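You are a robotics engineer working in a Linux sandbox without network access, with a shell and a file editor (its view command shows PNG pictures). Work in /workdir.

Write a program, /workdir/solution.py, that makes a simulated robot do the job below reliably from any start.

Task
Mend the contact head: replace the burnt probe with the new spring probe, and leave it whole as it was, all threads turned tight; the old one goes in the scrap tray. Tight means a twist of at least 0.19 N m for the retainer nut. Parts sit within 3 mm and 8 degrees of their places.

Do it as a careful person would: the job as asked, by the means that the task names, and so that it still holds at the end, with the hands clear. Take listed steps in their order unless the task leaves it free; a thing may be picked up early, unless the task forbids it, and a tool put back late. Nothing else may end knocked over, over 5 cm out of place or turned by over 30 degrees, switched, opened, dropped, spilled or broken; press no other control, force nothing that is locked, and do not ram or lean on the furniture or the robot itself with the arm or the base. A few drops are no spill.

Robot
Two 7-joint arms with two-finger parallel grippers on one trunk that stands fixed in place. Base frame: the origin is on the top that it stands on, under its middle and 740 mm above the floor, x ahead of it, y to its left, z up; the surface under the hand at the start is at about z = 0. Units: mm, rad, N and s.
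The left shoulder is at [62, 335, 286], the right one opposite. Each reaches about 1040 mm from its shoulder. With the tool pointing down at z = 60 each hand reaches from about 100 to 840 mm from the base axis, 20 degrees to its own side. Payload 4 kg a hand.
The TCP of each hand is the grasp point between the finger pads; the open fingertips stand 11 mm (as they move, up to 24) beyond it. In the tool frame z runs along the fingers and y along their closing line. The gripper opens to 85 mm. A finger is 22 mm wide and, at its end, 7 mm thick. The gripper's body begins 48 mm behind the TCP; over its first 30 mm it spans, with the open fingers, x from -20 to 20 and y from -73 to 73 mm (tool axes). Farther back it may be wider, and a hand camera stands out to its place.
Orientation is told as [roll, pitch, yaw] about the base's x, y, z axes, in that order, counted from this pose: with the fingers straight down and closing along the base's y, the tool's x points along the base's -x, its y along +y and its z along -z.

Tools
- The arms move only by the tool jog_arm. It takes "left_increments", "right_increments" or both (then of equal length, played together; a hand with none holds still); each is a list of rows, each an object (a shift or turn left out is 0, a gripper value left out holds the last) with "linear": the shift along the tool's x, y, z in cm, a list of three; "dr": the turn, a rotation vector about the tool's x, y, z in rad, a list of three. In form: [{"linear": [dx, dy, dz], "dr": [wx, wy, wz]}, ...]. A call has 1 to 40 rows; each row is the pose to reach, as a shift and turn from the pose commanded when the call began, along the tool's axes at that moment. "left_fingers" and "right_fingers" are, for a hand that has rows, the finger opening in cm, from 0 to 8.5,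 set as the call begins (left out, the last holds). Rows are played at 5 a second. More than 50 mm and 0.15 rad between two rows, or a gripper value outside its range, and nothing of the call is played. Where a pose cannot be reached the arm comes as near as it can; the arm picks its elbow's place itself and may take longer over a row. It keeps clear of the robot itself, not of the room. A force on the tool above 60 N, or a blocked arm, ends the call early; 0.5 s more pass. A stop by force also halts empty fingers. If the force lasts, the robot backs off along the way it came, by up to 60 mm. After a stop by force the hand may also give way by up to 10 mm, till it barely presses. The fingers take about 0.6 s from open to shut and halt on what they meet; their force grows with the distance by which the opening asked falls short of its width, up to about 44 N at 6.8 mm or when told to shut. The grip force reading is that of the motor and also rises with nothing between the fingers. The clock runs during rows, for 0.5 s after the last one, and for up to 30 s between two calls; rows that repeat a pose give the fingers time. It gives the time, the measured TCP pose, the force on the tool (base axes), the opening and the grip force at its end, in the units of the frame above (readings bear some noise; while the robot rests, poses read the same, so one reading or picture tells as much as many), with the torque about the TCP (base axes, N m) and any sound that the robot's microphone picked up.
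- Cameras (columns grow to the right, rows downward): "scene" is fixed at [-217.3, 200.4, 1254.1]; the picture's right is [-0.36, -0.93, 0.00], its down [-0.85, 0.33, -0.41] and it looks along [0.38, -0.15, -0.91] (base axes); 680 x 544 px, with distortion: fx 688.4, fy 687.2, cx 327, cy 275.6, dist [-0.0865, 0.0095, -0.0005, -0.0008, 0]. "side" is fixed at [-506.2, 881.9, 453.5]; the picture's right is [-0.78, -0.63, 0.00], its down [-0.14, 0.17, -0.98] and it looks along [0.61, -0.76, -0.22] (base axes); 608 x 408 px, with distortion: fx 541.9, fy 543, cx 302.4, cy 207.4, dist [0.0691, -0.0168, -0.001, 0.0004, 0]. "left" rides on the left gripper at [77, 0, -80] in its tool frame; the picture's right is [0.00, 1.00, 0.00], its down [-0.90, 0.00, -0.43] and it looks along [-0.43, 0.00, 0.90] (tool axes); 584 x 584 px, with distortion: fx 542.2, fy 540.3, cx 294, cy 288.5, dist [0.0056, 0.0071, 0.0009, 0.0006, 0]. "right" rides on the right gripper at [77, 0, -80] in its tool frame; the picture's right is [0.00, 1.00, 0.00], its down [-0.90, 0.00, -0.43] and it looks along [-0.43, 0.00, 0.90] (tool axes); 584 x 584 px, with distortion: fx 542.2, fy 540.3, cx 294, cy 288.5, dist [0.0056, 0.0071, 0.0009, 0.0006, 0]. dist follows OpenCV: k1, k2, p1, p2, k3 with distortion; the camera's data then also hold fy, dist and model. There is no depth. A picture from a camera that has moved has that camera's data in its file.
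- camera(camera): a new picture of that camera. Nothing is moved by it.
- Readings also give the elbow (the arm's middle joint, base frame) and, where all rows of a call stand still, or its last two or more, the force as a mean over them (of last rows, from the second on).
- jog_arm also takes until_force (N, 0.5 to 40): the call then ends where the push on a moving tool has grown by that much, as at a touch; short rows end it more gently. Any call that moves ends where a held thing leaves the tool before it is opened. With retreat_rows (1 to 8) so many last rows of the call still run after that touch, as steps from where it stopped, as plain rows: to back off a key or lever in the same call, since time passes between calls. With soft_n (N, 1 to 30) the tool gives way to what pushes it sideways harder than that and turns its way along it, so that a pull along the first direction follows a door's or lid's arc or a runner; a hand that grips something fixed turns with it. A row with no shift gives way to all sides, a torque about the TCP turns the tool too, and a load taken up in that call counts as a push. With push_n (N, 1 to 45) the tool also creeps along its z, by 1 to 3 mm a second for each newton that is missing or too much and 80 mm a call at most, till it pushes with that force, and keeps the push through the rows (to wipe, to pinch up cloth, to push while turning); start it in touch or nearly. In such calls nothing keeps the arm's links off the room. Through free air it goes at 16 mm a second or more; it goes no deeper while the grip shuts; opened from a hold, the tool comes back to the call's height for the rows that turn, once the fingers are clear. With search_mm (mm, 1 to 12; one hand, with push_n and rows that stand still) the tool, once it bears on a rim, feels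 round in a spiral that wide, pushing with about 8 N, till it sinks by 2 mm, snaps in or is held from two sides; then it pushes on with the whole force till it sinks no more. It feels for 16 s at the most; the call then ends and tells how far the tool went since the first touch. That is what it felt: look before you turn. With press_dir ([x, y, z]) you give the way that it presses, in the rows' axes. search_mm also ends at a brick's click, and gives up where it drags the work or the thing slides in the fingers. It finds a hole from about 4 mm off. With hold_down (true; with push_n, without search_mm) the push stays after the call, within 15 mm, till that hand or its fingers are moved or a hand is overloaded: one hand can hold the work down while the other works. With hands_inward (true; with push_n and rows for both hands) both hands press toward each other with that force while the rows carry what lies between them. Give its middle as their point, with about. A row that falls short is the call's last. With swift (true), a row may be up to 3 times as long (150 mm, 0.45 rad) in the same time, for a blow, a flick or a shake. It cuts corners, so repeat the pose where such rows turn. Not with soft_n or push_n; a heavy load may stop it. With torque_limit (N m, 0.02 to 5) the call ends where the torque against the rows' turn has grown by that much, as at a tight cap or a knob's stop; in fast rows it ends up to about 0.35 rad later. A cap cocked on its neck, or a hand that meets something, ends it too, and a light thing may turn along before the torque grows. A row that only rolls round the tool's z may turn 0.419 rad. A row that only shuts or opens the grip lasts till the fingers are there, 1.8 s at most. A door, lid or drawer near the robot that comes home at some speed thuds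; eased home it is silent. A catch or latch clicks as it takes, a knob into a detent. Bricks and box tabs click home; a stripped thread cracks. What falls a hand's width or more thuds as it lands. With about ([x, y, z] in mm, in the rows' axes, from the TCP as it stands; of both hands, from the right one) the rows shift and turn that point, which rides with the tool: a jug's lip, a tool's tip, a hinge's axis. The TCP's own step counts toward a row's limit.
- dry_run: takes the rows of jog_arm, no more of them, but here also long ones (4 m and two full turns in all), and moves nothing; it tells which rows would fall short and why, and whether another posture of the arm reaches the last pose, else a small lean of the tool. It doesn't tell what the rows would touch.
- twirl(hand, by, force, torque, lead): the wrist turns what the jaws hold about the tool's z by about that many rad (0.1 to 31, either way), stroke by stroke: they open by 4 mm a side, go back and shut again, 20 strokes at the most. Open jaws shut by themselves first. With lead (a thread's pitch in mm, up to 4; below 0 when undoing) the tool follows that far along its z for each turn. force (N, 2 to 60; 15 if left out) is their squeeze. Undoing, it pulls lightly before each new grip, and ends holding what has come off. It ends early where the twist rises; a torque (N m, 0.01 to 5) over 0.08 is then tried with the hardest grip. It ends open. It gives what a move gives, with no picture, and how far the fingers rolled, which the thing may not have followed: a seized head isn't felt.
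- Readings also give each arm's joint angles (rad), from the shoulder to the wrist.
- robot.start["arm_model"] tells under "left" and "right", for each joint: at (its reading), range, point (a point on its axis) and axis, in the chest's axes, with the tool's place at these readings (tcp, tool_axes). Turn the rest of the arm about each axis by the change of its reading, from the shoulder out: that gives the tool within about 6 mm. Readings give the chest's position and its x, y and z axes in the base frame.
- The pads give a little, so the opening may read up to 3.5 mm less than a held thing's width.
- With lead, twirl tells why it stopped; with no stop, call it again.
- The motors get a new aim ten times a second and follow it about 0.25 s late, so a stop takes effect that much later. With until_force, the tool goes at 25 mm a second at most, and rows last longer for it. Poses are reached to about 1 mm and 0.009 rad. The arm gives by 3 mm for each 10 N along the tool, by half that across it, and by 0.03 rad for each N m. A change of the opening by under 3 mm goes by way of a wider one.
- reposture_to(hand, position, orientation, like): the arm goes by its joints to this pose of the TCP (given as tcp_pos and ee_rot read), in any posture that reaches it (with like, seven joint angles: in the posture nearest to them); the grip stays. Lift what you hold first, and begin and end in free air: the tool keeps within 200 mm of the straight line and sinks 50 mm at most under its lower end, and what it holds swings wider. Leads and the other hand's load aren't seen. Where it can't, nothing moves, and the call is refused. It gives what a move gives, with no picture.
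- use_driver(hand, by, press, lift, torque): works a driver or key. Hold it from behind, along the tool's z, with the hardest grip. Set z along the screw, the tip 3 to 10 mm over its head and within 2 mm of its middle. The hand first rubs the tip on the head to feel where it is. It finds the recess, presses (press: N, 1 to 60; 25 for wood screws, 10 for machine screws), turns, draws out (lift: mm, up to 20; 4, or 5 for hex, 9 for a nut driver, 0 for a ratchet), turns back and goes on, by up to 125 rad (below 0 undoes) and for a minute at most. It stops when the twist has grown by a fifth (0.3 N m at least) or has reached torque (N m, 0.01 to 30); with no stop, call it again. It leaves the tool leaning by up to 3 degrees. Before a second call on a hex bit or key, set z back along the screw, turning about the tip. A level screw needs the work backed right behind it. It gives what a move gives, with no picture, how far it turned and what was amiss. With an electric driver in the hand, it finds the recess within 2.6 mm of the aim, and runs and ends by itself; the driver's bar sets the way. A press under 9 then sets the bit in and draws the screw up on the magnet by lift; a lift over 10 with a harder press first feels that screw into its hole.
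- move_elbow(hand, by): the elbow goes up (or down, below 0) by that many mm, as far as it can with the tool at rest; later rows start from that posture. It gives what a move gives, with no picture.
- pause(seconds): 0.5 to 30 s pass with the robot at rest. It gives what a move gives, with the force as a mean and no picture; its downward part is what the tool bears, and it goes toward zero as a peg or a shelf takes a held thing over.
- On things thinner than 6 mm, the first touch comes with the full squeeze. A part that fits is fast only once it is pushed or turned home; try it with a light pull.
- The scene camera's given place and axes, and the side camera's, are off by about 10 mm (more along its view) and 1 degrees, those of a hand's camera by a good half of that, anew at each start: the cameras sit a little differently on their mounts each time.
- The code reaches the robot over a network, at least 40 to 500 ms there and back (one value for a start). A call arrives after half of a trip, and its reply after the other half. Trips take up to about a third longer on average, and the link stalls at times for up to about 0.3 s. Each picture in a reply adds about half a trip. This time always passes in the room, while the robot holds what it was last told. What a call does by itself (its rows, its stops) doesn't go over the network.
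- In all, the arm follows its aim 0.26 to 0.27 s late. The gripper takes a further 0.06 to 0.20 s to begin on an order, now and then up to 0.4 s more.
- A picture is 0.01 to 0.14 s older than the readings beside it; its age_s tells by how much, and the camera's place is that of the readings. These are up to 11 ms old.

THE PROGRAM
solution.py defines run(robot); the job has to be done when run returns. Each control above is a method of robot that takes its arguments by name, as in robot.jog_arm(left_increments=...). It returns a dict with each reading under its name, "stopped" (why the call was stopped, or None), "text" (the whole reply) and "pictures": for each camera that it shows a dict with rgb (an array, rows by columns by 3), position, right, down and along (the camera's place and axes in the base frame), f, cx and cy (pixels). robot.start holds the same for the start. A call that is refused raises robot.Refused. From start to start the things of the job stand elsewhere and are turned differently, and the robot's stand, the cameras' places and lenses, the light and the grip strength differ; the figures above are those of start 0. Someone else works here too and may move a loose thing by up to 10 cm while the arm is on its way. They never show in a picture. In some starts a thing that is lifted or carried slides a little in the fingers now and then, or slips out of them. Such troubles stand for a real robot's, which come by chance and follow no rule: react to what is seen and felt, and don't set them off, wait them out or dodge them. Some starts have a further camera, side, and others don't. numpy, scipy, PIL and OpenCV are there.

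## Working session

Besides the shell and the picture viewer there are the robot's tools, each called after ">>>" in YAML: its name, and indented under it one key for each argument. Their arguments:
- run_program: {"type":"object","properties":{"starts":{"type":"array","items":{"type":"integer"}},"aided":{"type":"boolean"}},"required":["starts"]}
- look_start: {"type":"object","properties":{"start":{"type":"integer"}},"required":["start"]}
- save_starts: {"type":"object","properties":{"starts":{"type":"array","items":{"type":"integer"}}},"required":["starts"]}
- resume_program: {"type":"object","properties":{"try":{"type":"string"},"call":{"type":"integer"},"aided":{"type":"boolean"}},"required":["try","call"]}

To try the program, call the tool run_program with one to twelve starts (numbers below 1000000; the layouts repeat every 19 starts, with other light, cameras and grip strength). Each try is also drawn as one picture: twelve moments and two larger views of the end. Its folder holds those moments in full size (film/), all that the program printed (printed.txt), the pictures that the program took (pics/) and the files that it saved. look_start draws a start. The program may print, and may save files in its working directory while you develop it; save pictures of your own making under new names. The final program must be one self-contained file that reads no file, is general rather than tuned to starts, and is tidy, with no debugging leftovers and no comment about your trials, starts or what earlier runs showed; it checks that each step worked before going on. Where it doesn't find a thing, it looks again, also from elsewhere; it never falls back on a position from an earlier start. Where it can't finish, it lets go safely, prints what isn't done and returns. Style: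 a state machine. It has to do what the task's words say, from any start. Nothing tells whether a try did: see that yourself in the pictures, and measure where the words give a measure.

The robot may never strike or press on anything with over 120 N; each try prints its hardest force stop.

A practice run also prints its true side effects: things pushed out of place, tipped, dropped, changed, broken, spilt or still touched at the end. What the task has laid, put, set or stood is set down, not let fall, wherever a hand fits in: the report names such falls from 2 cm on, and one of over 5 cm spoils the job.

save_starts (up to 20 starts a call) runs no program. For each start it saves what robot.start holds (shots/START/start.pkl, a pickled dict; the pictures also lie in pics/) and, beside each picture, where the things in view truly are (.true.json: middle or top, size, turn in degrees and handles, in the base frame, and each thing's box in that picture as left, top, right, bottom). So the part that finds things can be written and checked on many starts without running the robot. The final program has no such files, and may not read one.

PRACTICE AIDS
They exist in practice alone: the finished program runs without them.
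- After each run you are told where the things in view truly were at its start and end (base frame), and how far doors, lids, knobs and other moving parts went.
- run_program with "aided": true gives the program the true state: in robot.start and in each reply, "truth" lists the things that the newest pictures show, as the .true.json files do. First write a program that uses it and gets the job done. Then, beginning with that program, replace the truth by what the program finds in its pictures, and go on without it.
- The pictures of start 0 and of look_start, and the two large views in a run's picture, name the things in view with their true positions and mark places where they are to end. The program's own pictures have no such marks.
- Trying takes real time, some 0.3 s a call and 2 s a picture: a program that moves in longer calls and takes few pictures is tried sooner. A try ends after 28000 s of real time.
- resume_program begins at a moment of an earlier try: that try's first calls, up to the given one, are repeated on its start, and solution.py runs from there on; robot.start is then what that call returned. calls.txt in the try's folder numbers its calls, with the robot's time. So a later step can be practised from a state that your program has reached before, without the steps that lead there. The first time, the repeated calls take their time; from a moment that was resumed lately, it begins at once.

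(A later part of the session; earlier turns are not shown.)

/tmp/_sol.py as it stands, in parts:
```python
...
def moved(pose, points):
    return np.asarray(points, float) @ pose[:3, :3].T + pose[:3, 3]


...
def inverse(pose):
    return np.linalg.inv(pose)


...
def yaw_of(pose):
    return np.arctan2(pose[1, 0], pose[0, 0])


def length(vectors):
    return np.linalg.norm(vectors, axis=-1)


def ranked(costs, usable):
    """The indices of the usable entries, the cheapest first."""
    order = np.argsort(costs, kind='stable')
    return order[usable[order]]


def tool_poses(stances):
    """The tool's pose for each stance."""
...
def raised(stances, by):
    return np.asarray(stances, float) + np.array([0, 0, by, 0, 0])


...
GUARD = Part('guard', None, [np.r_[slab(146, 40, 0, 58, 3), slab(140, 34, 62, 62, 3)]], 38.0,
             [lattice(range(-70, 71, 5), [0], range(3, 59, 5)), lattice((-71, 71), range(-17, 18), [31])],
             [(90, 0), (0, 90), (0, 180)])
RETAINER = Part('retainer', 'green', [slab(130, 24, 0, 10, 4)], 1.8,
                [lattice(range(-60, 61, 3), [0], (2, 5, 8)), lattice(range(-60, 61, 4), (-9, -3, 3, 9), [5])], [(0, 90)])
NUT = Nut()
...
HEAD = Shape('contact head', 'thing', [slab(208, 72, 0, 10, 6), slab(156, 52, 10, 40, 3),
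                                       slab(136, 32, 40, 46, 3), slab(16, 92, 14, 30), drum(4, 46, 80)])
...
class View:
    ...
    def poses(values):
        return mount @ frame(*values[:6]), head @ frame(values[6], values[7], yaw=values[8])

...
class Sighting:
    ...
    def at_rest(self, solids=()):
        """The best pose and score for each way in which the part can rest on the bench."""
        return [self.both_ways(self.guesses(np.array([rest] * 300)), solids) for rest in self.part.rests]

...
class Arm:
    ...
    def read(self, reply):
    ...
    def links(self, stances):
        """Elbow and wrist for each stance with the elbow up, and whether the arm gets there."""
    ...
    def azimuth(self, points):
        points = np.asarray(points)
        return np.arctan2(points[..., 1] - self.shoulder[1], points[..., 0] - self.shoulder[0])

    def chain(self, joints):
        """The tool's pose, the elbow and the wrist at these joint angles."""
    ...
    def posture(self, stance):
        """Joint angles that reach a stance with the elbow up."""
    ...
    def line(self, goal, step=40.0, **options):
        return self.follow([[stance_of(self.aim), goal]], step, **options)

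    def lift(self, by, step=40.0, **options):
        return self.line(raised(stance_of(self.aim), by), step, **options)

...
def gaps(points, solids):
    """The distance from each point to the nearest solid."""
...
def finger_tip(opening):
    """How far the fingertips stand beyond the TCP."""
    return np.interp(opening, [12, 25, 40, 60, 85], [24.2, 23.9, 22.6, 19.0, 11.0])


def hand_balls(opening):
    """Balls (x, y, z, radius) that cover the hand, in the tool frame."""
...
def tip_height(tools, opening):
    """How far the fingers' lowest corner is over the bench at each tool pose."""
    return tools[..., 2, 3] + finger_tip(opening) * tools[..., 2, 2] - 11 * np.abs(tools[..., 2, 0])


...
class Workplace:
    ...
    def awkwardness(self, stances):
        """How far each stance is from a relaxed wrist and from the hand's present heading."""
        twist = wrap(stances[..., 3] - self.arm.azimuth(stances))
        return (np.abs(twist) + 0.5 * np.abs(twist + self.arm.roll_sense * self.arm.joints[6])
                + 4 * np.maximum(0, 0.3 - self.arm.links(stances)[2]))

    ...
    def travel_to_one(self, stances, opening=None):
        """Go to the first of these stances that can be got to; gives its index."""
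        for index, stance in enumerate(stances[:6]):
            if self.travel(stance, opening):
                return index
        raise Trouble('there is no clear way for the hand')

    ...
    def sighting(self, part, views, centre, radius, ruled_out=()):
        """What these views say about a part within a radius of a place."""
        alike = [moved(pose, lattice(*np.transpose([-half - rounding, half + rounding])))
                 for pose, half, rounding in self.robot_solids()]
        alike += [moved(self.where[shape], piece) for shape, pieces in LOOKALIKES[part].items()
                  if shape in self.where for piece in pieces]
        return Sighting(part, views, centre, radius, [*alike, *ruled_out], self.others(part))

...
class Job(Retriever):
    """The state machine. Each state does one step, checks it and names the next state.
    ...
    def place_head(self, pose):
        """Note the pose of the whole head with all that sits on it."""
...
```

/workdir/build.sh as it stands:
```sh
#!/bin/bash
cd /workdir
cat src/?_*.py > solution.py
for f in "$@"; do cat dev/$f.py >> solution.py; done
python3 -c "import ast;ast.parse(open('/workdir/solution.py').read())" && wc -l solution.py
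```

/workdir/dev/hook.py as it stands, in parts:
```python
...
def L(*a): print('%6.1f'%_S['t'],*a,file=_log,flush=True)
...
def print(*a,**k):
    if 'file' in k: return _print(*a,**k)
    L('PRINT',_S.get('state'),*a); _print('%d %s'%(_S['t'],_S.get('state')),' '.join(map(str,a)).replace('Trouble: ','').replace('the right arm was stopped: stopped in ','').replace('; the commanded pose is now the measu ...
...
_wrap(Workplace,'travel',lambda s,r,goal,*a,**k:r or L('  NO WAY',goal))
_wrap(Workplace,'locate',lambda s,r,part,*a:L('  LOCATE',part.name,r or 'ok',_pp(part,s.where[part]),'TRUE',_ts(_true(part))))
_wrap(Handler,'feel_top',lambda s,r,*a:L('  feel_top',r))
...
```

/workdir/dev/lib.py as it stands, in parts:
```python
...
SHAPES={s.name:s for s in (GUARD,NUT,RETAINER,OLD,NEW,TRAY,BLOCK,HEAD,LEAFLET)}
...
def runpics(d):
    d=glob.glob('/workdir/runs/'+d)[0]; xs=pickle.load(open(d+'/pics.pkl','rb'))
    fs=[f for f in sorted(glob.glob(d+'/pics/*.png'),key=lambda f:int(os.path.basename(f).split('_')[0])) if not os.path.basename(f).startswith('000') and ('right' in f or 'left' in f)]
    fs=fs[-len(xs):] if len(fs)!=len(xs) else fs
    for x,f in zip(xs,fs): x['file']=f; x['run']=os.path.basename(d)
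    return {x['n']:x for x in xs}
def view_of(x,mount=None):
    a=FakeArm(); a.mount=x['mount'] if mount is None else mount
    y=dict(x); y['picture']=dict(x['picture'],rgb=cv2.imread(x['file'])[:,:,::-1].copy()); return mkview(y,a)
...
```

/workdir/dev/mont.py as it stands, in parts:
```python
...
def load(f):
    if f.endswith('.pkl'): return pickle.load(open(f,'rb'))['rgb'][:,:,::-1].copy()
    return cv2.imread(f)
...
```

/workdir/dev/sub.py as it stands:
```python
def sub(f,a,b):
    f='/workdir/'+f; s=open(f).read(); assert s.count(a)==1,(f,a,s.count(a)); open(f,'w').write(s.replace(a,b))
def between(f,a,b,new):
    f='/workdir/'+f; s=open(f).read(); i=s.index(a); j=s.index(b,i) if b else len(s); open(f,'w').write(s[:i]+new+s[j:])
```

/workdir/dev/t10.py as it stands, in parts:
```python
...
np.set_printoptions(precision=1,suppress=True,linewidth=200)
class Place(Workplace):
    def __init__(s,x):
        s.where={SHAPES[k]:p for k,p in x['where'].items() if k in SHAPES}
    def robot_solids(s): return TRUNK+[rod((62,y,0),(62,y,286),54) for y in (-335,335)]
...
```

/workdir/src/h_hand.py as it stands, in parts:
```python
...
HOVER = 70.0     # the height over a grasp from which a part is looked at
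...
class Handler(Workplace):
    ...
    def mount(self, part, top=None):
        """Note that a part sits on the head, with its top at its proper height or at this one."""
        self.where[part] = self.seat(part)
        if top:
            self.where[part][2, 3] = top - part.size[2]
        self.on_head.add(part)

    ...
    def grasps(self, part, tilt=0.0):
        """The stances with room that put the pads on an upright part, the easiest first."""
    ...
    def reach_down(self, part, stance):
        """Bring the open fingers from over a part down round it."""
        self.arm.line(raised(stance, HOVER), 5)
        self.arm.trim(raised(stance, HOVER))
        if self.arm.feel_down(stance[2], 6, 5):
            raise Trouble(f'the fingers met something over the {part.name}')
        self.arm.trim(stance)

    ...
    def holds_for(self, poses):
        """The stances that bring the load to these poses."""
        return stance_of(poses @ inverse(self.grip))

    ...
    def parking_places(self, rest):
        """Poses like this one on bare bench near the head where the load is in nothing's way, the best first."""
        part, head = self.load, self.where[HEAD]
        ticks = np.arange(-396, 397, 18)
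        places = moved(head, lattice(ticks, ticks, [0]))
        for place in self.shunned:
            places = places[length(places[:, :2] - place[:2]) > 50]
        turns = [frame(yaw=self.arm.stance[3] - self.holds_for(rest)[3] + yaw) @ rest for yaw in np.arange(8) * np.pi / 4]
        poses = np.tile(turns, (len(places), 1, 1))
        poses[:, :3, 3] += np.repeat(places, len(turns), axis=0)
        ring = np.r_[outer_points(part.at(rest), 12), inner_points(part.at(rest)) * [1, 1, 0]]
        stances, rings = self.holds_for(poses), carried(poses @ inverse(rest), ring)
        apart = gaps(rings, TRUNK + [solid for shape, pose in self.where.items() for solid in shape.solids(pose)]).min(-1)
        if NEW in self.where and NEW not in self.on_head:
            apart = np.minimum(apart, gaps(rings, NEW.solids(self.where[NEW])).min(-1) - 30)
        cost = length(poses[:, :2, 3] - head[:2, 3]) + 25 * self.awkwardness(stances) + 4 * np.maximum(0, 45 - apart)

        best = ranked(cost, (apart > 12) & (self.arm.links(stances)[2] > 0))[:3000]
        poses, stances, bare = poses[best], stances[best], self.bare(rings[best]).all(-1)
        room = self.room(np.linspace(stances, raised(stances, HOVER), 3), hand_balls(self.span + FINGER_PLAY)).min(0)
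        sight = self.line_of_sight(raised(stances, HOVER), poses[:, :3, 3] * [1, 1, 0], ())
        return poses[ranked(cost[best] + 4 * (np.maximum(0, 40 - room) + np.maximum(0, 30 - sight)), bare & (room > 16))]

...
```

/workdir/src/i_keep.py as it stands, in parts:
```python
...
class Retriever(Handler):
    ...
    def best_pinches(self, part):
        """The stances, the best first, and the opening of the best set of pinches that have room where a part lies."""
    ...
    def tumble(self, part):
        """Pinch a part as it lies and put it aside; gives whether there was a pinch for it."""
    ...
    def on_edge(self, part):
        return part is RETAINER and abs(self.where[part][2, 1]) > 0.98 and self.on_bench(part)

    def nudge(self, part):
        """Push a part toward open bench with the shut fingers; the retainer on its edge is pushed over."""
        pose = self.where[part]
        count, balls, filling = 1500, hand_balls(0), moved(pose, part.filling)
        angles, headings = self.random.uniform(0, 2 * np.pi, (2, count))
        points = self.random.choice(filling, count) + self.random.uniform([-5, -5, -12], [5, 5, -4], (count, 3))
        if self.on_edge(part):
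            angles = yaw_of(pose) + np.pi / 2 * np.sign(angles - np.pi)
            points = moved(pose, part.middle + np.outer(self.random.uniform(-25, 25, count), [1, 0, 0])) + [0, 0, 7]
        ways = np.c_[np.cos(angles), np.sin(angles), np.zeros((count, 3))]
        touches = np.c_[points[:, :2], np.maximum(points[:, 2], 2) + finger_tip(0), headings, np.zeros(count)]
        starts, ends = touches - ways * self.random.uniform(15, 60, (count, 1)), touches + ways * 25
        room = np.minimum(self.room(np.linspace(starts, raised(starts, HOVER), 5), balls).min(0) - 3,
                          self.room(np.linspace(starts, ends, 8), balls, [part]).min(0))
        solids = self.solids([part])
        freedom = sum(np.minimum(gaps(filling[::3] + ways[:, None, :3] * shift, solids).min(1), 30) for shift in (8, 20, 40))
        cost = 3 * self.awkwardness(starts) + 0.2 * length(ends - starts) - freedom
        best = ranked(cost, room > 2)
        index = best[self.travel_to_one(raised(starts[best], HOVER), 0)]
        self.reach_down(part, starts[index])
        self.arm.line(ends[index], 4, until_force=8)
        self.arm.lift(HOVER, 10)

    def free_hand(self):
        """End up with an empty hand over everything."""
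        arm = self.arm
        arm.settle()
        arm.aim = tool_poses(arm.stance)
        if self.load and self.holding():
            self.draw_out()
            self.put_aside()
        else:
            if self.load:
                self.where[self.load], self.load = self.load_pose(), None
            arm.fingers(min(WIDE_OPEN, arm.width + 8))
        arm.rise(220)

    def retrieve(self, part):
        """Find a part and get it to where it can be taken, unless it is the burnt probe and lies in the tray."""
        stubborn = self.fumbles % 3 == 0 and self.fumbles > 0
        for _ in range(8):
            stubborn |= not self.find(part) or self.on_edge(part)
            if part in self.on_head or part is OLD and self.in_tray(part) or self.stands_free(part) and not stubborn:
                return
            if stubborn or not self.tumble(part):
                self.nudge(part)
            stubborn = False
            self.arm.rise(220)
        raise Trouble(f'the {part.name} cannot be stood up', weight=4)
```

View /workdir/v/m.png

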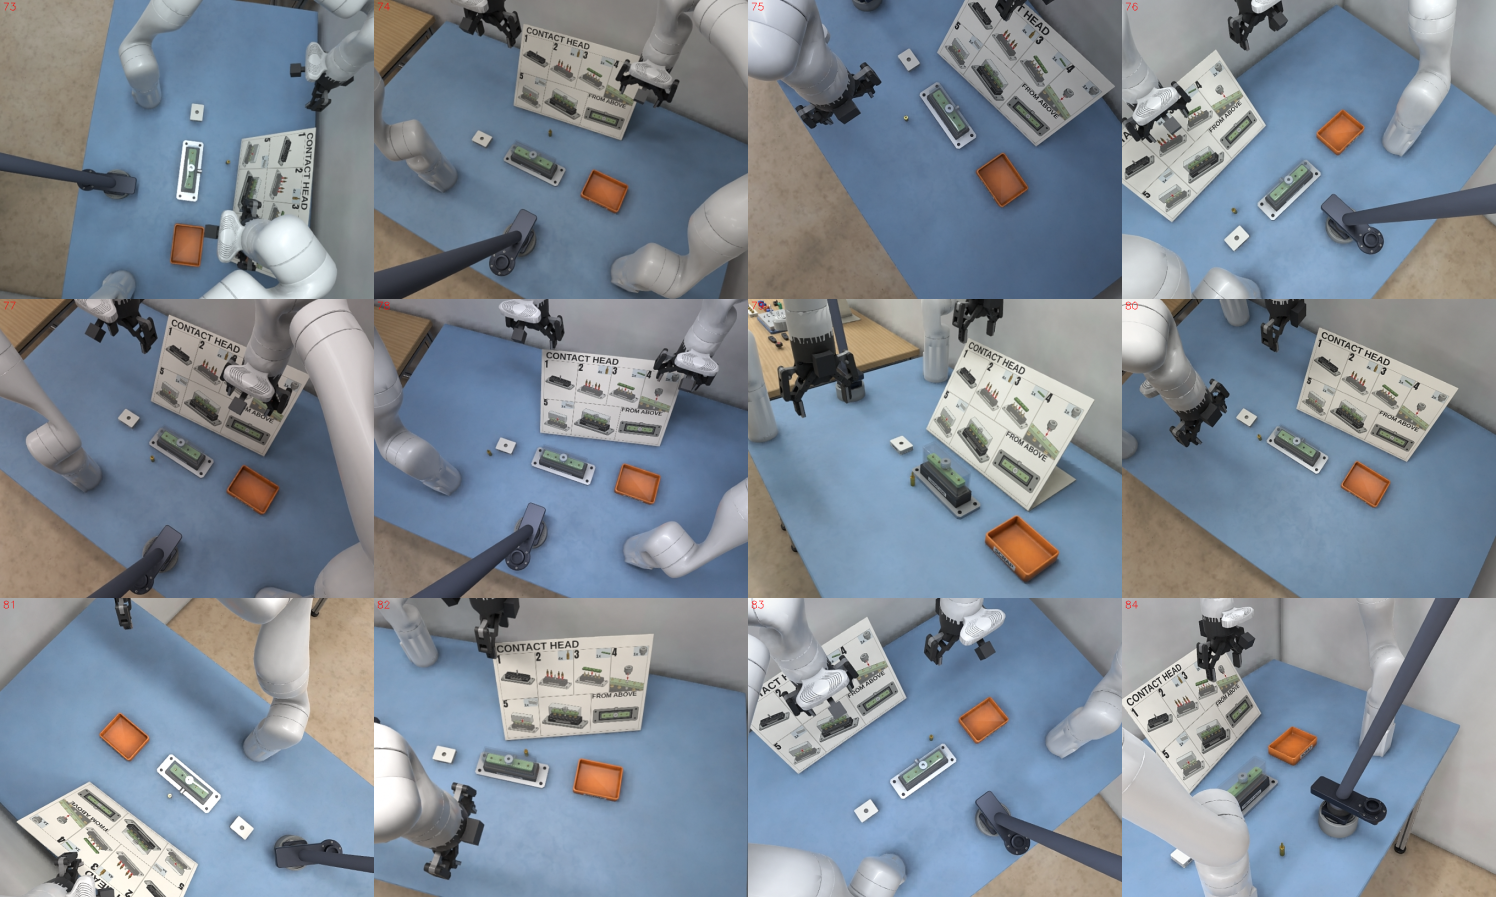

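```bash
cd /workdir; cat > /tmp/p.py <<'EOF'
exec(open('/workdir/dev/sub.py').read())
between('src/i_keep.py',"    def nudge(self","    def free_hand",'''    def nudge(self, part):
        """Push a part toward open bench with the shut fingers, or over if it is on edge; gives whether there was room."""
        pose = self.where[part]
        count, balls, filling = 2500, hand_balls(0), moved(pose, part.filling)
        angles, headings = self.random.uniform(0, 2 * np.pi, (2, count))
        points = self.random.choice(filling, count) + self.random.uniform([-5, -5, -12], [5, 5, -4], (count, 3))
        if self.on_edge(part):
            angles = yaw_of(pose) + np.pi / 2 * np.sign(angles - np.pi)
            points = moved(pose, part.middle + np.outer(self.random.uniform(-25, 25, count), [1, 0, 0])) + [0, 0, 7]
        touches = np.c_[points, headings, self.random.choice([0, 0, -0.4, 0.4], count)]
        touches[:, :3] -= finger_tip(0) * tool_poses(touches)[:, :3, 2]
        touches[:, 2] += np.maximum(points[:, 2], 2) - tip_height(tool_poses(touches), 0)
        ways = np.c_[np.cos(angles), np.sin(angles), np.zeros((count, 3))]
        starts, ends = touches - ways * self.random.uniform(15, 60, (count, 1)), touches + ways * 25
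        room = np.minimum(self.room(np.linspace(starts, raised(starts, HOVER), 5), balls).min(0) - 3,
                          self.room(np.linspace(starts, ends, 8), balls, [part]).min(0))
        solids = self.solids([part])
        freedom = sum(np.minimum(gaps(filling[::3] + ways[:, None, :3] * shift, solids).min(1), 30) for shift in (8, 20, 40))
        cost = 3 * self.awkwardness(starts) + 0.2 * length(ends - starts) + 20 * np.abs(starts[:, 4]) - freedom
        best = ranked(cost, room > 2)
        if len(best):
            index = best[self.travel_to_one(raised(starts[best], HOVER), 0)]
            self.reach_down(part, starts[index])
            self.arm.line(ends[index], 4, until_force=8)
            self.arm.lift(HOVER, 10)
        return len(best) > 0

''')
sub('src/i_keep.py','''            if stubborn or not self.tumble(part):
                self.nudge(part)
            stubborn = False
''','''            if not (stubborn and self.nudge(part) or self.tumble(part) or self.nudge(part)):
                break
            stubborn = False
''')
sub('src/h_hand.py','''        cost = length(poses[:, :2, 3] - head[:2, 3]) + 25 * self.awkwardness(stances) + 4 * np.maximum(0, 45 - apart)

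        best = ranked(cost, (apart > 12) & (self.arm.links(stances)[2] > 0))[:3000]
''','''        slack = self.arm.links(np.array([stances, raised(stances, HOVER)]))[2].min(0)
        cost = (length(poses[:, :2, 3] - head[:2, 3]) + 25 * self.awkwardness(stances)
                + 4 * np.maximum(0, 45 - apart) + 300 * np.maximum(0, 0.5 - slack))

        best = ranked(cost, (apart > 12) & (slack > 0))[:3000]
''')
sub('dev/hook.py',"L('  LOCATE',part.name,r or 'ok',","L('  LOCATE',part.name,r if isinstance(r,str) else 'ok',")
for f in ('t1','t8','t9','t10'):
    sub('dev/%s.py'%f,"class Place(Workplace):\n","class Place(Workplace):\n    ends=(-700,700)\n")
EOF
python3 /tmp/p.py; cat > dev/t11.py <<'EOF'
exec(open('/workdir/dev/lib.py').read())
np.set_printoptions(precision=2,suppress=True,linewidth=200)
import pickle,time
def job(run,n=None):
    class Rb:
        start=pickle.load(open('/workdir/shots/%d/start.pkl'%(int(run.split('start')[1])%19),'rb')); Refused=KeyError
    j=Job(Rb()); P=runpics(run); x=P[n] if n else [y for y in P.values() if y['state']=='remove_guard' or y['state']=='recover'][0]; j.arm.mount=x['mount']
    a=j.idle; a.joints=np.array([a.azimuth(a.home)*a.axes[0,2],0,0,0.4,0,1.9,a.joints[6]]); a.pose=a.chain(a.joints)[0]
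    j.overviews=[view_of(y) for y in list(P.values())[:11]]
    j.place_head(x['where']['contact head']); j.where.update({SHAPES[k]:p for k,p in x['where'].items() if k in SHAPES})
    return j,x
if len(sys.argv)==1:
    j,x=job('015_start77',467); del j.where[RETAINER]
    S=j.sighting(RETAINER,[view_of(x)],[200,360,0],330); j.where[RETAINER]=S.at_rest()[1][0]
    j.travel_to_one=lambda st,o=None:(print('ways',len(st),st[0]),0)[1]; j.reach_down=lambda p,s:print('down',s); j.arm.line=lambda g,*a,**k:print('line',g); j.arm.lift=lambda *a,**k:0
    t=time.time(); print(j.nudge(RETAINER),time.time()-t); print(len(j.best_pinches(RETAINER)[0]))
else:
  for run in sorted(glob.glob('/workdir/runs/'+sys.argv[1])):
    j,x=job(os.path.basename(run)); out=[]
    for part in (GUARD,NUT,RETAINER): j.mount(part)
    for part in (GUARD,NUT,RETAINER):
        st=j.grasps(part)[0]; j.arm.stance=st; j.arm.joints=j.arm.posture(st); j.load,j.span=part,part.width; j.grip=inverse(tool_poses(st))@j.where.pop(part); j.on_head.discard(part)
        pl=j.parking_places(np.eye(4)); p=pl[0]; s=j.holds_for(p); out.append('%s n%d slack %.2f'%(p[:2,3].round(),len(pl),j.arm.links(raised(s,HOVER))[2])); j.where[part]=p; j.load=None
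    print(run[-2:],j.where[HEAD][:2,3].round(),np.round(j.ends),out,flush=True)
EOF
python3 dev/t11.py; python3 dev/t11.py '015*'
```

```text
ways 191 [224.8  348.76 113.2    1.35   0.  ]
down [224.8  348.76  43.2    1.35   0.  ]
line [176.09 351.1   43.2    1.35   0.  ]
True 1.225569486618042
290
73 [240.  80.] [-570.  480.] ['[114. 134.] n99 slack 0.58', '[330. 224.] n412 slack 0.78', '[348. -10.] n29 slack 0.42']
74 [240.  80.] [-570.  500.] ['[114. 134.] n109 slack 0.58', '[348. 188.] n583 slack 0.77', '[348. 278.] n63 slack 0.39']
75 [470. -10.] [-500.  570.] ['[ 578. -136.] n290 slack 0.74', '[578.  80.] n598 slack 0.49', '[164. 116.] n153 slack 0.47']
76 [190.  30.] [-520.  460.] ['[316.  48.] n195 slack 0.56', '[ 82. 138.] n519 slack 0.51', '[280. 282.] n107 slack 0.61']
77 [290. 130.] [-620.  480.] ['[128. 130.] n104 slack 0.57', '[218. 292.] n222 slack 0.68', '[200. -14.] n17 slack 0.28']
78 [240. -20.] [-500.  460.] ['[132.  88.] n321 slack 0.51', '[348. 178.] n611 slack 0.75', '[438. 232.] n210 slack 0.34']
79 [570. -10.] [-480.  670.] ['[ 678. -136.] n774 slack 0.56', '[ 534. -172.] n1311 slack 0.57', '[ 606. -262.] n369 slack 0.65']
80 [570. -10.] [-480.  670.] ['[ 588. -136.] n656 slack 0.76', '[426.  80.] n1160 slack 0.67', '[336. 134.] n514 slack 0.63']
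81 [ 290. -233.] [-520.  440.] ['[ 481. -246.] n425 slack 0.51', '[303. -93.] n1182 slack 0.29', '[201.  59.] n405 slack 0.39']
82 [470. -10.] [-570.  480.] ['[ 542. -136.] n692 slack 0.67', '[290.  98.] n1115 slack 0.54', '[218. 188.] n416 slack 0.63']
83 [240.  80.] [-570.  480.] ['[366. 170.] n229 slack 0.80', '[114. 152.] n652 slack 0.54', '[402. -10.] n72 slack 0.49']
84 [240.  80.] [-570.  480.] ['[366. 242.] n114 slack 0.55', '[150. 206.] n449 slack 0.66', '[348. -10.] n34 slack 0.42']
```

```bash
cd /workdir; cat > dev/ret.py <<'EOF'
_S['plan'].setdefault('fit_retainer',_rng.uniform(30,120))
EOF
./build.sh hook two drop ret
```

```text
2142 solution.py
```

>>> run_program:
  starts: [85,86,87,88,89,90,91,92,93,94,95,96]
  aided: true

```text
start 85: the program ran to its end; ended at 1670 s after 629 calls; force stops 0; side effects: none; picture: runs/018_start85/film.png
truly, at the start (base frame, mm): spring probe middle [418.0, -10.0, 55.0], turned 0.0 degrees; spring probe middle [444.0, -10.0, 55.0], turned 0.0 degrees; spring probe middle [219.0, -92.0, 23.0], turned 57.0 degrees; spring probe middle [522.0, -10.0, 55.0], turned 0.0 degrees; probe retainer middle [470.0, -10.0, 67.0], turned 0.0 degrees; retainer nut middle [470.0, -10.0, 83.0], turned 0.0 degrees; probe guard middle [470.0, -10.0, 71.0], turned 0.0 degrees; burnt probe middle [496.0, -10.0, 55.0], turned 0.0 degrees; scrap tray top [720.0, 10.0, 4.0], turned 0.0 degrees; leaflet middle [445.0, 209.0, 133.0], turned -1.0 degrees; spares block middle [260.0, -10.0, 8.0], turned 0.0 degrees; scrap tray middle [720.0, 10.0, 15.0], turned 0.0 degrees
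truly, at the end (base frame, mm): spring probe middle [418.0, -10.0, 55.0], turned 0.0 degrees; spring probe middle [444.0, -10.0, 55.0], turned 0.0 degrees; spring probe middle [496.0, -11.0, 55.0], turned -97.0 degrees; spring probe middle [522.0, -10.0, 55.0], turned 0.0 degrees; probe retainer middle [470.0, -10.0, 67.0], turned 0.0 degrees; retainer nut middle [470.0, -10.0, 83.0], turned 63.0 degrees; probe guard middle [470.0, -10.0, 71.0], turned 180.0 degrees; burnt probe middle [719.0, 10.0, 27.0], turned 122.0 degrees; scrap tray top [720.0, 10.0, 4.0], turned 0.0 degrees; leaflet middle [445.0, 209.0, 133.0], turned -1.0 degrees; scrap tray middle [720.0, 10.0, 15.0], turned 0.0 degrees; spares block middle [260.0, -10.0, 8.0], turned 0.0 degrees
423 scrap_burnt_probe dropped on purpose.
745 fit_new_probe there is no clear way for the hand.
975 fit_retainer dropped on purpose.
1306 fit_guard dropped on purpose.
end withdraw 1669.9 629 tumbles 6 nudges 1 cpu 249

start 86: the program ran to its end; ended at 1064 s after 426 calls; force stops 0; side effects: none; picture: runs/018_start86/film.png
truly, at the start (base frame, mm): spring probe middle [290.0, 82.0, 55.0], turned -90.0 degrees; spring probe middle [290.0, 56.0, 55.0], turned -90.0 degrees; spring probe middle [230.0, 187.0, 23.0], turned -124.0 degrees; spring probe middle [290.0, -22.0, 55.0], turned -90.0 degrees; probe retainer middle [290.0, 30.0, 67.0], turned -90.0 degrees; retainer nut middle [290.0, 30.0, 83.0], turned -90.0 degrees; probe guard middle [290.0, 30.0, 71.0], turned -90.0 degrees; burnt probe middle [290.0, 4.0, 55.0], turned -90.0 degrees; scrap tray top [310.0, -220.0, 4.0], turned -90.0 degrees; leaflet middle [597.0, 101.0, 133.0], turned -92.0 degrees; spares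 block middle [290.0, 240.0, 8.0], turned -90.0 degrees; scrap tray middle [310.0, -220.0, 15.0], turned -90.0 degrees
truly, at the end (base frame, mm): 
355 remove_nut the right arm was stopped: stopped (right hand): the held thing left the tool.
420 remove_retainer dropped on purpose.
630 fit_new_probe row 5 (right hand): the held thing left the tool.
829 recover the new probe is not to be seen.
942 recover the new probe is not to be seen.
1057 recover the new probe is not to be seen.
1063 give_up Not done: fit new probe, fit retainer, fit nut, tighten nut, fit guard, withdraw
end give_up 1063.7 426 tumbles 2 nudges 0 cpu 177

start 87: the program ran to its end; ended at 1267 s after 425 calls; force stops 0; side effects: none; picture: runs/018_start87/film.png
truly, at the start (base frame, mm): spring probe middle [240.0, 32.0, 55.0], turned -90.0 degrees; spring probe middle [240.0, 6.0, 55.0], turned -90.0 degrees; spring probe middle [131.0, 234.0, 23.0], turned -112.0 degrees; spring probe middle [240.0, -72.0, 55.0], turned -90.0 degrees; probe retainer middle [240.0, -20.0, 67.0], turned -90.0 degrees; retainer nut middle [240.0, -20.0, 83.0], turned -90.0 degrees; probe guard middle [240.0, -20.0, 71.0], turned -90.0 degrees; burnt probe middle [240.0, -46.0, 55.0], turned -90.0 degrees; scrap tray top [260.0, -270.0, 4.0], turned -90.0 degrees; leaflet middle [488.0, -105.0, 133.0], turned -104.0 degrees; spares block middle [240.0, 190.0, 8.0], turned -90.0 degrees; scrap tray middle [260.0, -270.0, 15.0], turned -90.0 degrees
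truly, at the end (base frame, mm): spring probe middle [240.0, 32.0, 55.0], turned -90.0 degrees; spring probe middle [240.0, 6.0, 55.0], turned -90.0 degrees; spring probe middle [240.0, -45.0, 55.0], turned -98.0 degrees; spring probe middle [240.0, -72.0, 55.0], turned -90.0 degrees; probe retainer middle [240.0, -19.0, 67.0], turned -90.0 degrees; retainer nut middle [240.0, -20.0, 83.0], turned 35.0 degrees; probe guard middle [240.0, -20.0, 71.0], turned -90.0 degrees; burnt probe middle [260.0, -269.0, 27.0], turned -165.0 degrees; scrap tray top [260.0, -270.0, 4.0], turned -90.0 degrees; spares block middle [240.0, 190.0, 8.0], turned -90.0 degrees; leaflet middle [488.0, -105.0, 133.0], turned -104.0 degrees; scrap tray middle [260.0, -270.0, 15.0], turned -90.0 degrees
508 fit_new_probe dropped on purpose.
808 fit_retainer the fingers did not close on the retainer.
885 fit_retainer dropped on purpose.
end withdraw 1267.3 425 tumbles 2 nudges 0 cpu 126

start 88: the program ran to its end; ended at 1354 s after 431 calls; force stops 0; side effects: none; picture: runs/018_start88/film.png
truly, at the start (base frame, mm): spring probe middle [290.0, 82.0, 55.0], turned -90.0 degrees; spring probe middle [290.0, 56.0, 55.0], turned -90.0 degrees; spring probe middle [213.0, 268.0, 23.0], turned 100.0 degrees; spring probe middle [290.0, -22.0, 55.0], turned -90.0 degrees; probe retainer middle [290.0, 30.0, 67.0], turned -90.0 degrees; retainer nut middle [290.0, 30.0, 83.0], turned -90.0 degrees; probe guard middle [290.0, 30.0, 71.0], turned -90.0 degrees; burnt probe middle [290.0, 4.0, 55.0], turned -90.0 degrees; scrap tray top [310.0, -220.0, 4.0], turned -90.0 degrees; leaflet middle [511.0, -79.0, 133.0], turned -98.0 degrees; scrap tray middle [310.0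, -220.0, 15.0], turned -90.0 degrees; spares block middle [290.0, 240.0, 8.0], turned -90.0 degrees
truly, at the end (base frame, mm): spring probe middle [290.0, 82.0, 55.0], turned -90.0 degrees; spring probe middle [290.0, 56.0, 55.0], turned -90.0 degrees; spring probe middle [213.0, 268.0, 23.0], turned 100.0 degrees; spring probe middle [290.0, -22.0, 55.0], turned -90.0 degrees; probe retainer middle [290.0, 30.0, 67.0], turned -90.0 degrees; retainer nut middle [290.0, 30.0, 83.0], turned -90.0 degrees; probe guard middle [255.0, 407.0, 20.0], turned 131.0 degrees; burnt probe middle [290.0, 4.0, 55.0], turned -90.0 degrees; scrap tray top [310.0, -220.0, 4.0], turned -90.0 degrees; spares block middle [290.0, 240.0, 8.0], turned -90.0 degrees
130 remove_guard dropped on purpose.
385 recover the fingers did not close on the guard.
542 recover there is no clear way for the hand.
588 recover there is no clear way for the hand.
638 recover there is no clear way for the hand.
687 recover there is no clear way for the hand.
732 recover there is no clear way for the hand.
778 recover there is no clear way for the hand.
823 recover there is no clear way for the hand.
865 recover there is no clear way for the hand.
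912 recover there is no clear way for the hand.
962 recover there is no clear way for the hand.
1011 recover there is no clear way for the hand.
1061 recover there is no clear way for the hand.
1110 recover there is no clear way for the hand.
1154 recover there is no clear way for the hand.
1198 recover there is no clear way for the hand.
1243 recover there is no clear way for the hand.
1289 recover there is no clear way for the hand.
1333 recover there is no clear way for the hand.
1353 give_up Not done: remove guard, remove nut, remove retainer, find burnt probe, scrap burnt probe, fit new probe, fit r
end give_up 1353.6 431 tumbles 3 nudges 0 cpu 433

start 89: the program ran to its end; ended at 1193 s after 399 calls; force stops 0; side effects: none; picture: runs/018_start89/film.png
truly, at the start (base frame, mm): spring probe middle [286.0, 176.0, 23.0], turned -156.0 degrees; spring probe middle [190.0, -22.0, 55.0], turned -90.0 degrees; probe retainer middle [190.0, 30.0, 67.0], turned -90.0 degrees; retainer nut middle [190.0, 30.0, 83.0], turned -90.0 degrees; probe guard middle [190.0, 30.0, 71.0], turned -90.0 degrees; scrap tray top [210.0, -220.0, 4.0], turned -90.0 degrees; leaflet middle [479.0, -21.0, 133.0], turned -89.0 degrees; spares block middle [190.0, 240.0, 8.0], turned -90.0 degrees; scrap tray middle [210.0, -220.0, 15.0], turned -90.0 degrees
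truly, at the end (base frame, mm): spring probe middle [190.0, 82.0, 55.0], turned -90.0 degrees; spring probe middle [190.0, 56.0, 55.0], turned -90.0 degrees; spring probe middle [190.0, 4.0, 55.0], turned 87.0 degrees; spring probe middle [190.0, -22.0, 55.0], turned -90.0 degrees; probe retainer middle [191.0, 30.0, 67.0], turned -90.0 degrees; retainer nut middle [190.0, 30.0, 83.0], turned 69.0 degrees; probe guard middle [190.0, 30.0, 71.0], turned -90.0 degrees; burnt probe middle [210.0, -220.0, 27.0], turned -135.0 degrees; scrap tray top [210.0, -220.0, 4.0], turned -90.0 degrees; spares block middle [190.0, 240.0, 8.0], turned -90.0 degrees; leaflet middle [479.0, -21.0, 133.0], turned -89.0 degrees; scrap tray middle [210.0, -220.0, 15.0], turned -90.0 degrees
486 fit_new_probe dropped on purpose.
832 fit_retainer dropped on purpose.
end withdraw 1192.7 399 tumbles 3 nudges 1 cpu 131

start 90: the program ran to its end; ended at 595 s after 200 calls; force stops 0; side effects: none; picture: runs/018_start90/film.png
truly, at the start (base frame, mm): spring probe middle [290.0, 182.0, 55.0], turned -90.0 degrees; spring probe middle [197.0, 127.0, 23.0], turned -30.0 degrees; probe retainer middle [290.0, 130.0, 67.0], turned -90.0 degrees; retainer nut middle [290.0, 130.0, 83.0], turned -90.0 degrees; probe guard middle [290.0, 130.0, 71.0], turned -90.0 degrees; scrap tray top [310.0, -120.0, 4.0], turned -90.0 degrees; leaflet middle [538.0, 230.0, 133.0], turned -76.0 degrees; scrap tray middle [310.0, -120.0, 15.0], turned -90.0 degrees; spares block middle [290.0, 340.0, 8.0], turned -90.0 degrees
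truly, at the end (base frame, mm): spring probe middle [290.0, 182.0, 55.0], turned -90.0 degrees; spring probe middle [290.0, 156.0, 55.0], turned -90.0 degrees; spring probe middle [197.0, 127.0, 23.0], turned -30.0 degrees; spring probe middle [290.0, 78.0, 55.0], turned -90.0 degrees; probe retainer middle [353.0, 71.0, 12.0], turned -74.0 degrees; retainer nut middle [182.0, 238.0, 12.0], turned -78.0 degrees; probe guard middle [398.0, 76.0, 31.0], turned -90.0 degrees; burnt probe middle [290.0, 104.0, 55.0], turned -90.0 degrees; scrap tray top [310.0, -120.0, 4.0], turned -90.0 degrees; leaflet middle [538.0, 230.0, 133.0], turned -76.0 degrees; scrap tray middle [310.0, -120.0, 15.0], turned -90.0 degrees; spares block middle [290.0, 340.0, 8.0], turned -90.0 degrees
373 remove_retainer dropped on purpose.
403 recover the retainer cannot be stood up.
444 recover the retainer cannot be stood up.
487 recover the retainer cannot be stood up.
533 recover the retainer cannot be stood up.
577 recover the retainer cannot be stood up.
595 give_up Not done: remove retainer, find burnt probe, scrap burnt probe, fit new probe, fit retainer, fit nut, tighten 
end give_up 595.0 200 tumbles 5 nudges 10 cpu 105

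start 91: the program ran to its end; ended at 1553 s after 564 calls; force stops 0; side effects: none; picture: runs/018_start91/film.png
truly, at the start (base frame, mm): spring probe middle [418.0, -10.0, 55.0], turned 0.0 degrees; spring probe middle [444.0, -10.0, 55.0], turned 0.0 degrees; spring probe middle [388.0, -148.0, 23.0], turned -3.0 degrees; spring probe middle [522.0, -10.0, 55.0], turned 0.0 degrees; probe retainer middle [470.0, -10.0, 67.0], turned 0.0 degrees; retainer nut middle [470.0, -10.0, 83.0], turned 0.0 degrees; probe guard middle [470.0, -10.0, 71.0], turned 0.0 degrees; burnt probe middle [496.0, -10.0, 55.0], turned 0.0 degrees; scrap tray top [720.0, 10.0, 4.0], turned 0.0 degrees; leaflet middle [401.0, 166.0, 133.0], turned -4.0 degrees; spares block middle [260.0, -10.0, 8.0], turned 0.0 degrees; scrap tray middle [720.0, 10.0, 15.0], turned 0.0 degrees
truly, at the end (base frame, mm): spring probe middle [418.0, -10.0, 55.0], turned 0.0 degrees; spring probe middle [444.0, -10.0, 55.0], turned 0.0 degrees; spring probe middle [496.0, -10.0, 55.0], turned -31.0 degrees; spring probe middle [522.0, -10.0, 55.0], turned 0.0 degrees; probe retainer middle [470.0, -10.0, 67.0], turned 0.0 degrees; retainer nut middle [470.0, -10.0, 83.0], turned -117.0 degrees; probe guard middle [465.0, 3.0, 102.0], turned 0.0 degrees; burnt probe middle [719.0, 10.0, 27.0], turned 30.0 degrees; scrap tray top [720.0, 10.0, 4.0], turned 0.0 degrees
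515 fit_retainer dropped on purpose.
659 fit_retainer the fingers did not close on the retainer.
1076 fit_guard dropped on purpose.
1307 recover there is no clear way for the hand.
1321 recover there is no clear way for the hand.
1335 recover there is no clear way for the hand.
1351 recover there is no clear way for the hand.
1366 recover there is no clear way for the hand.
1380 recover there is no clear way for the hand.
1395 recover there is no clear way for the hand.
1409 recover there is no clear way for the hand.
1423 recover there is no clear way for the hand.
1438 recover there is no clear way for the hand.
1453 recover there is no clear way for the hand.
1467 recover there is no clear way for the hand.
1482 recover there is no clear way for the hand.
1496 recover there is no clear way for the hand.
1511 recover there is no clear way for the hand.
1525 recover there is no clear way for the hand.
1540 recover there is no clear way for the hand.
1552 give_up Not done: fit guard, withdraw
end give_up 1552.6 564 tumbles 2 nudges 0 cpu 300

start 92: the program ran to its end; ended at 2793 s after 1244 calls; force stops 0; side effects: none; picture: runs/018_start92/film.png
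truly, at the start (base frame, mm): spring probe middle [240.0, 132.0, 55.0], turned -90.0 degrees; spring probe middle [240.0, 106.0, 55.0], turned -90.0 degrees; spring probe middle [367.0, 124.0, 23.0], turned 146.0 degrees; spring probe middle [240.0, 28.0, 55.0], turned -90.0 degrees; probe retainer middle [240.0, 80.0, 67.0], turned -90.0 degrees; retainer nut middle [240.0, 80.0, 83.0], turned -90.0 degrees; probe guard middle [240.0, 80.0, 71.0], turned -90.0 degrees; scrap tray top [260.0, -170.0, 4.0], turned -90.0 degrees; leaflet middle [500.0, 2.0, 133.0], turned -92.0 degrees; spares block middle [240.0, 290.0, 8.0], turned -90.0 degrees; scrap tray middle [260.0, -170.0, 15.0], turned -90.0 degrees
truly, at the end (base frame, mm): spring probe middle [240.0, 132.0, 55.0], turned -90.0 degrees; spring probe middle [240.0, 106.0, 55.0], turned -90.0 degrees; spring probe middle [367.0, 124.0, 23.0], turned 146.0 degrees; spring probe middle [240.0, 28.0, 55.0], turned -90.0 degrees; probe retainer middle [330.0, -19.0, 5.0], turned -103.0 degrees; retainer nut middle [330.0, 223.0, 12.0], turned -108.0 degrees; probe guard middle [115.0, 133.0, 31.0], turned -90.0 degrees; burnt probe middle [240.0, 54.0, 55.0], turned -90.0 degrees; scrap tray top [257.0, -176.0, 4.0], turned -91.0 degrees; leaflet middle [500.0, 2.0, 133.0], turned -92.0 degrees; scrap tray middle [257.0, -176.0, 15.0], turned -91.0 degrees
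390 remove_retainer dropped on purpose.
878 recover the retainer cannot be stood up.
1355 recover the retainer cannot be stood up.
1829 recover the retainer cannot be stood up.
2312 recover the retainer cannot be stood up.
2787 recover the retainer cannot be stood up.
2793 give_up Not done: remove retainer, find burnt probe, scrap burnt probe, fit new probe, fit retainer, fit nut, tighten 
end give_up 2793.1 1244 tumbles 38 nudges 40 cpu 468

start 93: the program ran to its end; ended at 1306 s after 422 calls; force stops 0; side effects: none; picture: runs/018_start93/film.png
truly, at the start (base frame, mm): spring probe middle [240.0, 132.0, 55.0], turned -90.0 degrees; spring probe middle [369.0, 85.0, 23.0], turned 87.0 degrees; probe retainer middle [240.0, 80.0, 67.0], turned -90.0 degrees; retainer nut middle [240.0, 80.0, 83.0], turned -90.0 degrees; probe guard middle [240.0, 80.0, 71.0], turned -90.0 degrees; scrap tray top [260.0, -170.0, 4.0], turned -90.0 degrees; leaflet middle [536.0, 68.0, 133.0], turned -83.0 degrees; spares block middle [240.0, 290.0, 8.0], turned -90.0 degrees; scrap tray middle [260.0, -170.0, 15.0], turned -90.0 degrees
truly, at the end (base frame, mm): spring probe middle [240.0, 132.0, 55.0], turned -90.0 degrees; spring probe middle [240.0, 106.0, 55.0], turned -90.0 degrees; spring probe middle [240.0, 55.0, 55.0], turned 127.0 degrees; spring probe middle [240.0, 28.0, 55.0], turned -90.0 degrees; probe retainer middle [240.0, 80.0, 67.0], turned -90.0 degrees; retainer nut middle [240.0, 80.0, 83.0], turned 23.0 degrees; probe guard middle [240.0, 80.0, 71.0], turned -90.0 degrees; burnt probe middle [260.0, -170.0, 27.0], turned -135.0 degrees; scrap tray top [260.0, -170.0, 4.0], turned -90.0 degrees; spares block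 middle [240.0, 290.0, 8.0], turned -90.0 degrees; leaflet middle [536.0, 68.0, 133.0], turned -83.0 degrees; scrap tray middle [260.0, -170.0, 15.0], turned -90.0 degrees
132 remove_guard dropped on purpose.
456 remove_retainer row 9 (right hand): the held thing left the tool.
617 scrap_burnt_probe dropped on purpose.
810 fit_retainer the retainer has left the fingers.
882 fit_retainer dropped on purpose.
end withdraw 1306.0 422 tumbles 1 nudges 0 cpu 107

start 94: the program ran to its end; ended at 1264 s after 464 calls; force stops 0; side effects: none; picture: runs/018_start94/film.png
truly, at the start (base frame, mm): spring probe middle [418.0, -10.0, 55.0], turned 0.0 degrees; spring probe middle [444.0, -10.0, 55.0], turned 0.0 degrees; spring probe middle [410.0, -120.0, 23.0], turned 116.0 degrees; spring probe middle [522.0, -10.0, 55.0], turned 0.0 degrees; probe retainer middle [470.0, -10.0, 67.0], turned 0.0 degrees; retainer nut middle [470.0, -10.0, 83.0], turned 0.0 degrees; probe guard middle [470.0, -10.0, 71.0], turned 0.0 degrees; burnt probe middle [496.0, -10.0, 55.0], turned 0.0 degrees; scrap tray top [720.0, 10.0, 4.0], turned 0.0 degrees; leaflet middle [474.0, 211.0, 133.0], turned 11.0 degrees; spares block middle [260.0, -10.0, 8.0], turned 0.0 degrees
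truly, at the end (base frame, mm): spring probe middle [418.0, -10.0, 55.0], turned 0.0 degrees; spring probe middle [444.0, -10.0, 55.0], turned 0.0 degrees; spring probe middle [496.0, -10.0, 55.0], turned 88.0 degrees; spring probe middle [522.0, -10.0, 55.0], turned 0.0 degrees; probe retainer middle [470.0, -10.0, 67.0], turned 0.0 degrees; retainer nut middle [470.0, -10.0, 83.0], turned -82.0 degrees; probe guard middle [470.0, -10.0, 71.0], turned 0.0 degrees; burnt probe middle [719.0, 11.0, 27.0], turned 30.0 degrees; scrap tray top [720.0, 10.0, 4.0], turned 0.0 degrees; leaflet middle [474.0, 211.0, 133.0], turned 11.0 degrees; scrap tray middle [720.0, 10.0, 15.0], turned 0.0 degrees; spares block middle [260.0, -10.0, 8.0], turned 0.0 degrees
345 remove_nut dropped on purpose.
564 fit_retainer dropped on purpose.
712 fit_retainer the fingers met something over the retainer.
1157 fit_guard dropped on purpose.
end withdraw 1263.9 464 tumbles 2 nudges 0 cpu 108

start 95: the program ran to its end; ended at 1524 s after 570 calls; force stops 0; side effects: none; picture: runs/018_start95/film.png
truly, at the start (base frame, mm): spring probe middle [254.0, 194.0, 23.0], turned 139.0 degrees; probe retainer middle [190.0, 30.0, 67.0], turned -90.0 degrees; retainer nut middle [190.0, 30.0, 83.0], turned -90.0 degrees; probe guard middle [190.0, 30.0, 71.0], turned -90.0 degrees; scrap tray top [210.0, -220.0, 4.0], turned -90.0 degrees; leaflet middle [479.0, 150.0, 133.0], turned -84.0 degrees; scrap tray middle [210.0, -220.0, 15.0], turned -90.0 degrees; spares block middle [190.0, 240.0, 8.0], turned -90.0 degrees
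truly, at the end (base frame, mm): spring probe middle [190.0, 82.0, 55.0], turned -90.0 degrees; spring probe middle [190.0, 56.0, 55.0], turned -90.0 degrees; spring probe middle [190.0, 4.0, 55.0], turned 154.0 degrees; spring probe middle [190.0, -22.0, 55.0], turned -90.0 degrees; probe retainer middle [190.0, 30.0, 67.0], turned -90.0 degrees; retainer nut middle [190.0, 30.0, 83.0], turned -12.0 degrees; probe guard middle [190.0, 30.0, 71.0], turned -90.0 degrees; scrap tray top [210.0, -220.0, 4.0], turned -90.0 degrees; spares block middle [190.0, 240.0, 8.0], turned -90.0 degrees; leaflet middle [479.0, 150.0, 133.0], turned -84.0 degrees; scrap tray middle [210.0, -220.0, 15.0], turned -90.0 degrees
442 scrap_burnt_probe dropped on purpose.
810 fit_retainer dropped on purpose.
931 fit_nut dropped on purpose.
end withdraw 1523.7 570 tumbles 5 nudges 0 cpu 188

start 96: the program ran to its end; ended at 1389 s after 466 calls; force stops 0; side effects: none; picture: runs/018_start96/film.png
truly, at the start (base frame, mm): spring probe middle [219.0, 190.0, 23.0], turned -150.0 degrees; spring probe middle [290.0, 78.0, 55.0], turned -90.0 degrees; probe retainer middle [290.0, 130.0, 67.0], turned -90.0 degrees; retainer nut middle [290.0, 130.0, 83.0], turned -90.0 degrees; probe guard middle [290.0, 130.0, 71.0], turned -90.0 degrees; burnt probe middle [290.0, 104.0, 55.0], turned -90.0 degrees; scrap tray top [310.0, -120.0, 4.0], turned -90.0 degrees; leaflet middle [503.0, 122.0, 133.0], turned -84.0 degrees; scrap tray middle [310.0, -120.0, 15.0], turned -90.0 degrees; spares block middle [290.0, 340.0, 8.0], turned -90.0 degrees
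truly, at the end (base frame, mm): spring probe middle [290.0, 182.0, 55.0], turned -90.0 degrees; spring probe middle [290.0, 156.0, 55.0], turned -90.0 degrees; spring probe middle [290.0, 103.0, 55.0], turned 165.0 degrees; spring probe middle [290.0, 78.0, 55.0], turned -90.0 degrees; probe retainer middle [291.0, 129.0, 67.0], turned -90.0 degrees; retainer nut middle [290.0, 130.0, 83.0], turned -73.0 degrees; probe guard middle [290.0, 130.0, 71.0], turned -90.0 degrees; burnt probe middle [310.0, -121.0, 27.0], turned -135.0 degrees; scrap tray top [310.0, -120.0, 4.0], turned -90.0 degrees; leaflet middle [503.0, 122.0, 133.0], turned -84.0 degrees; spares block middle [290.0, 340.0, 8.0], turned -90.0 degrees; scrap tray middle [310.0, -120.0, 15.0], turned -90.0 degrees
356 remove_nut dropped on purpose.
743 fit_retainer dropped on purpose.
868 fit_nut dropped on purpose.
end withdraw 1388.9 466 tumbles 2 nudges 0 cpu 128
```

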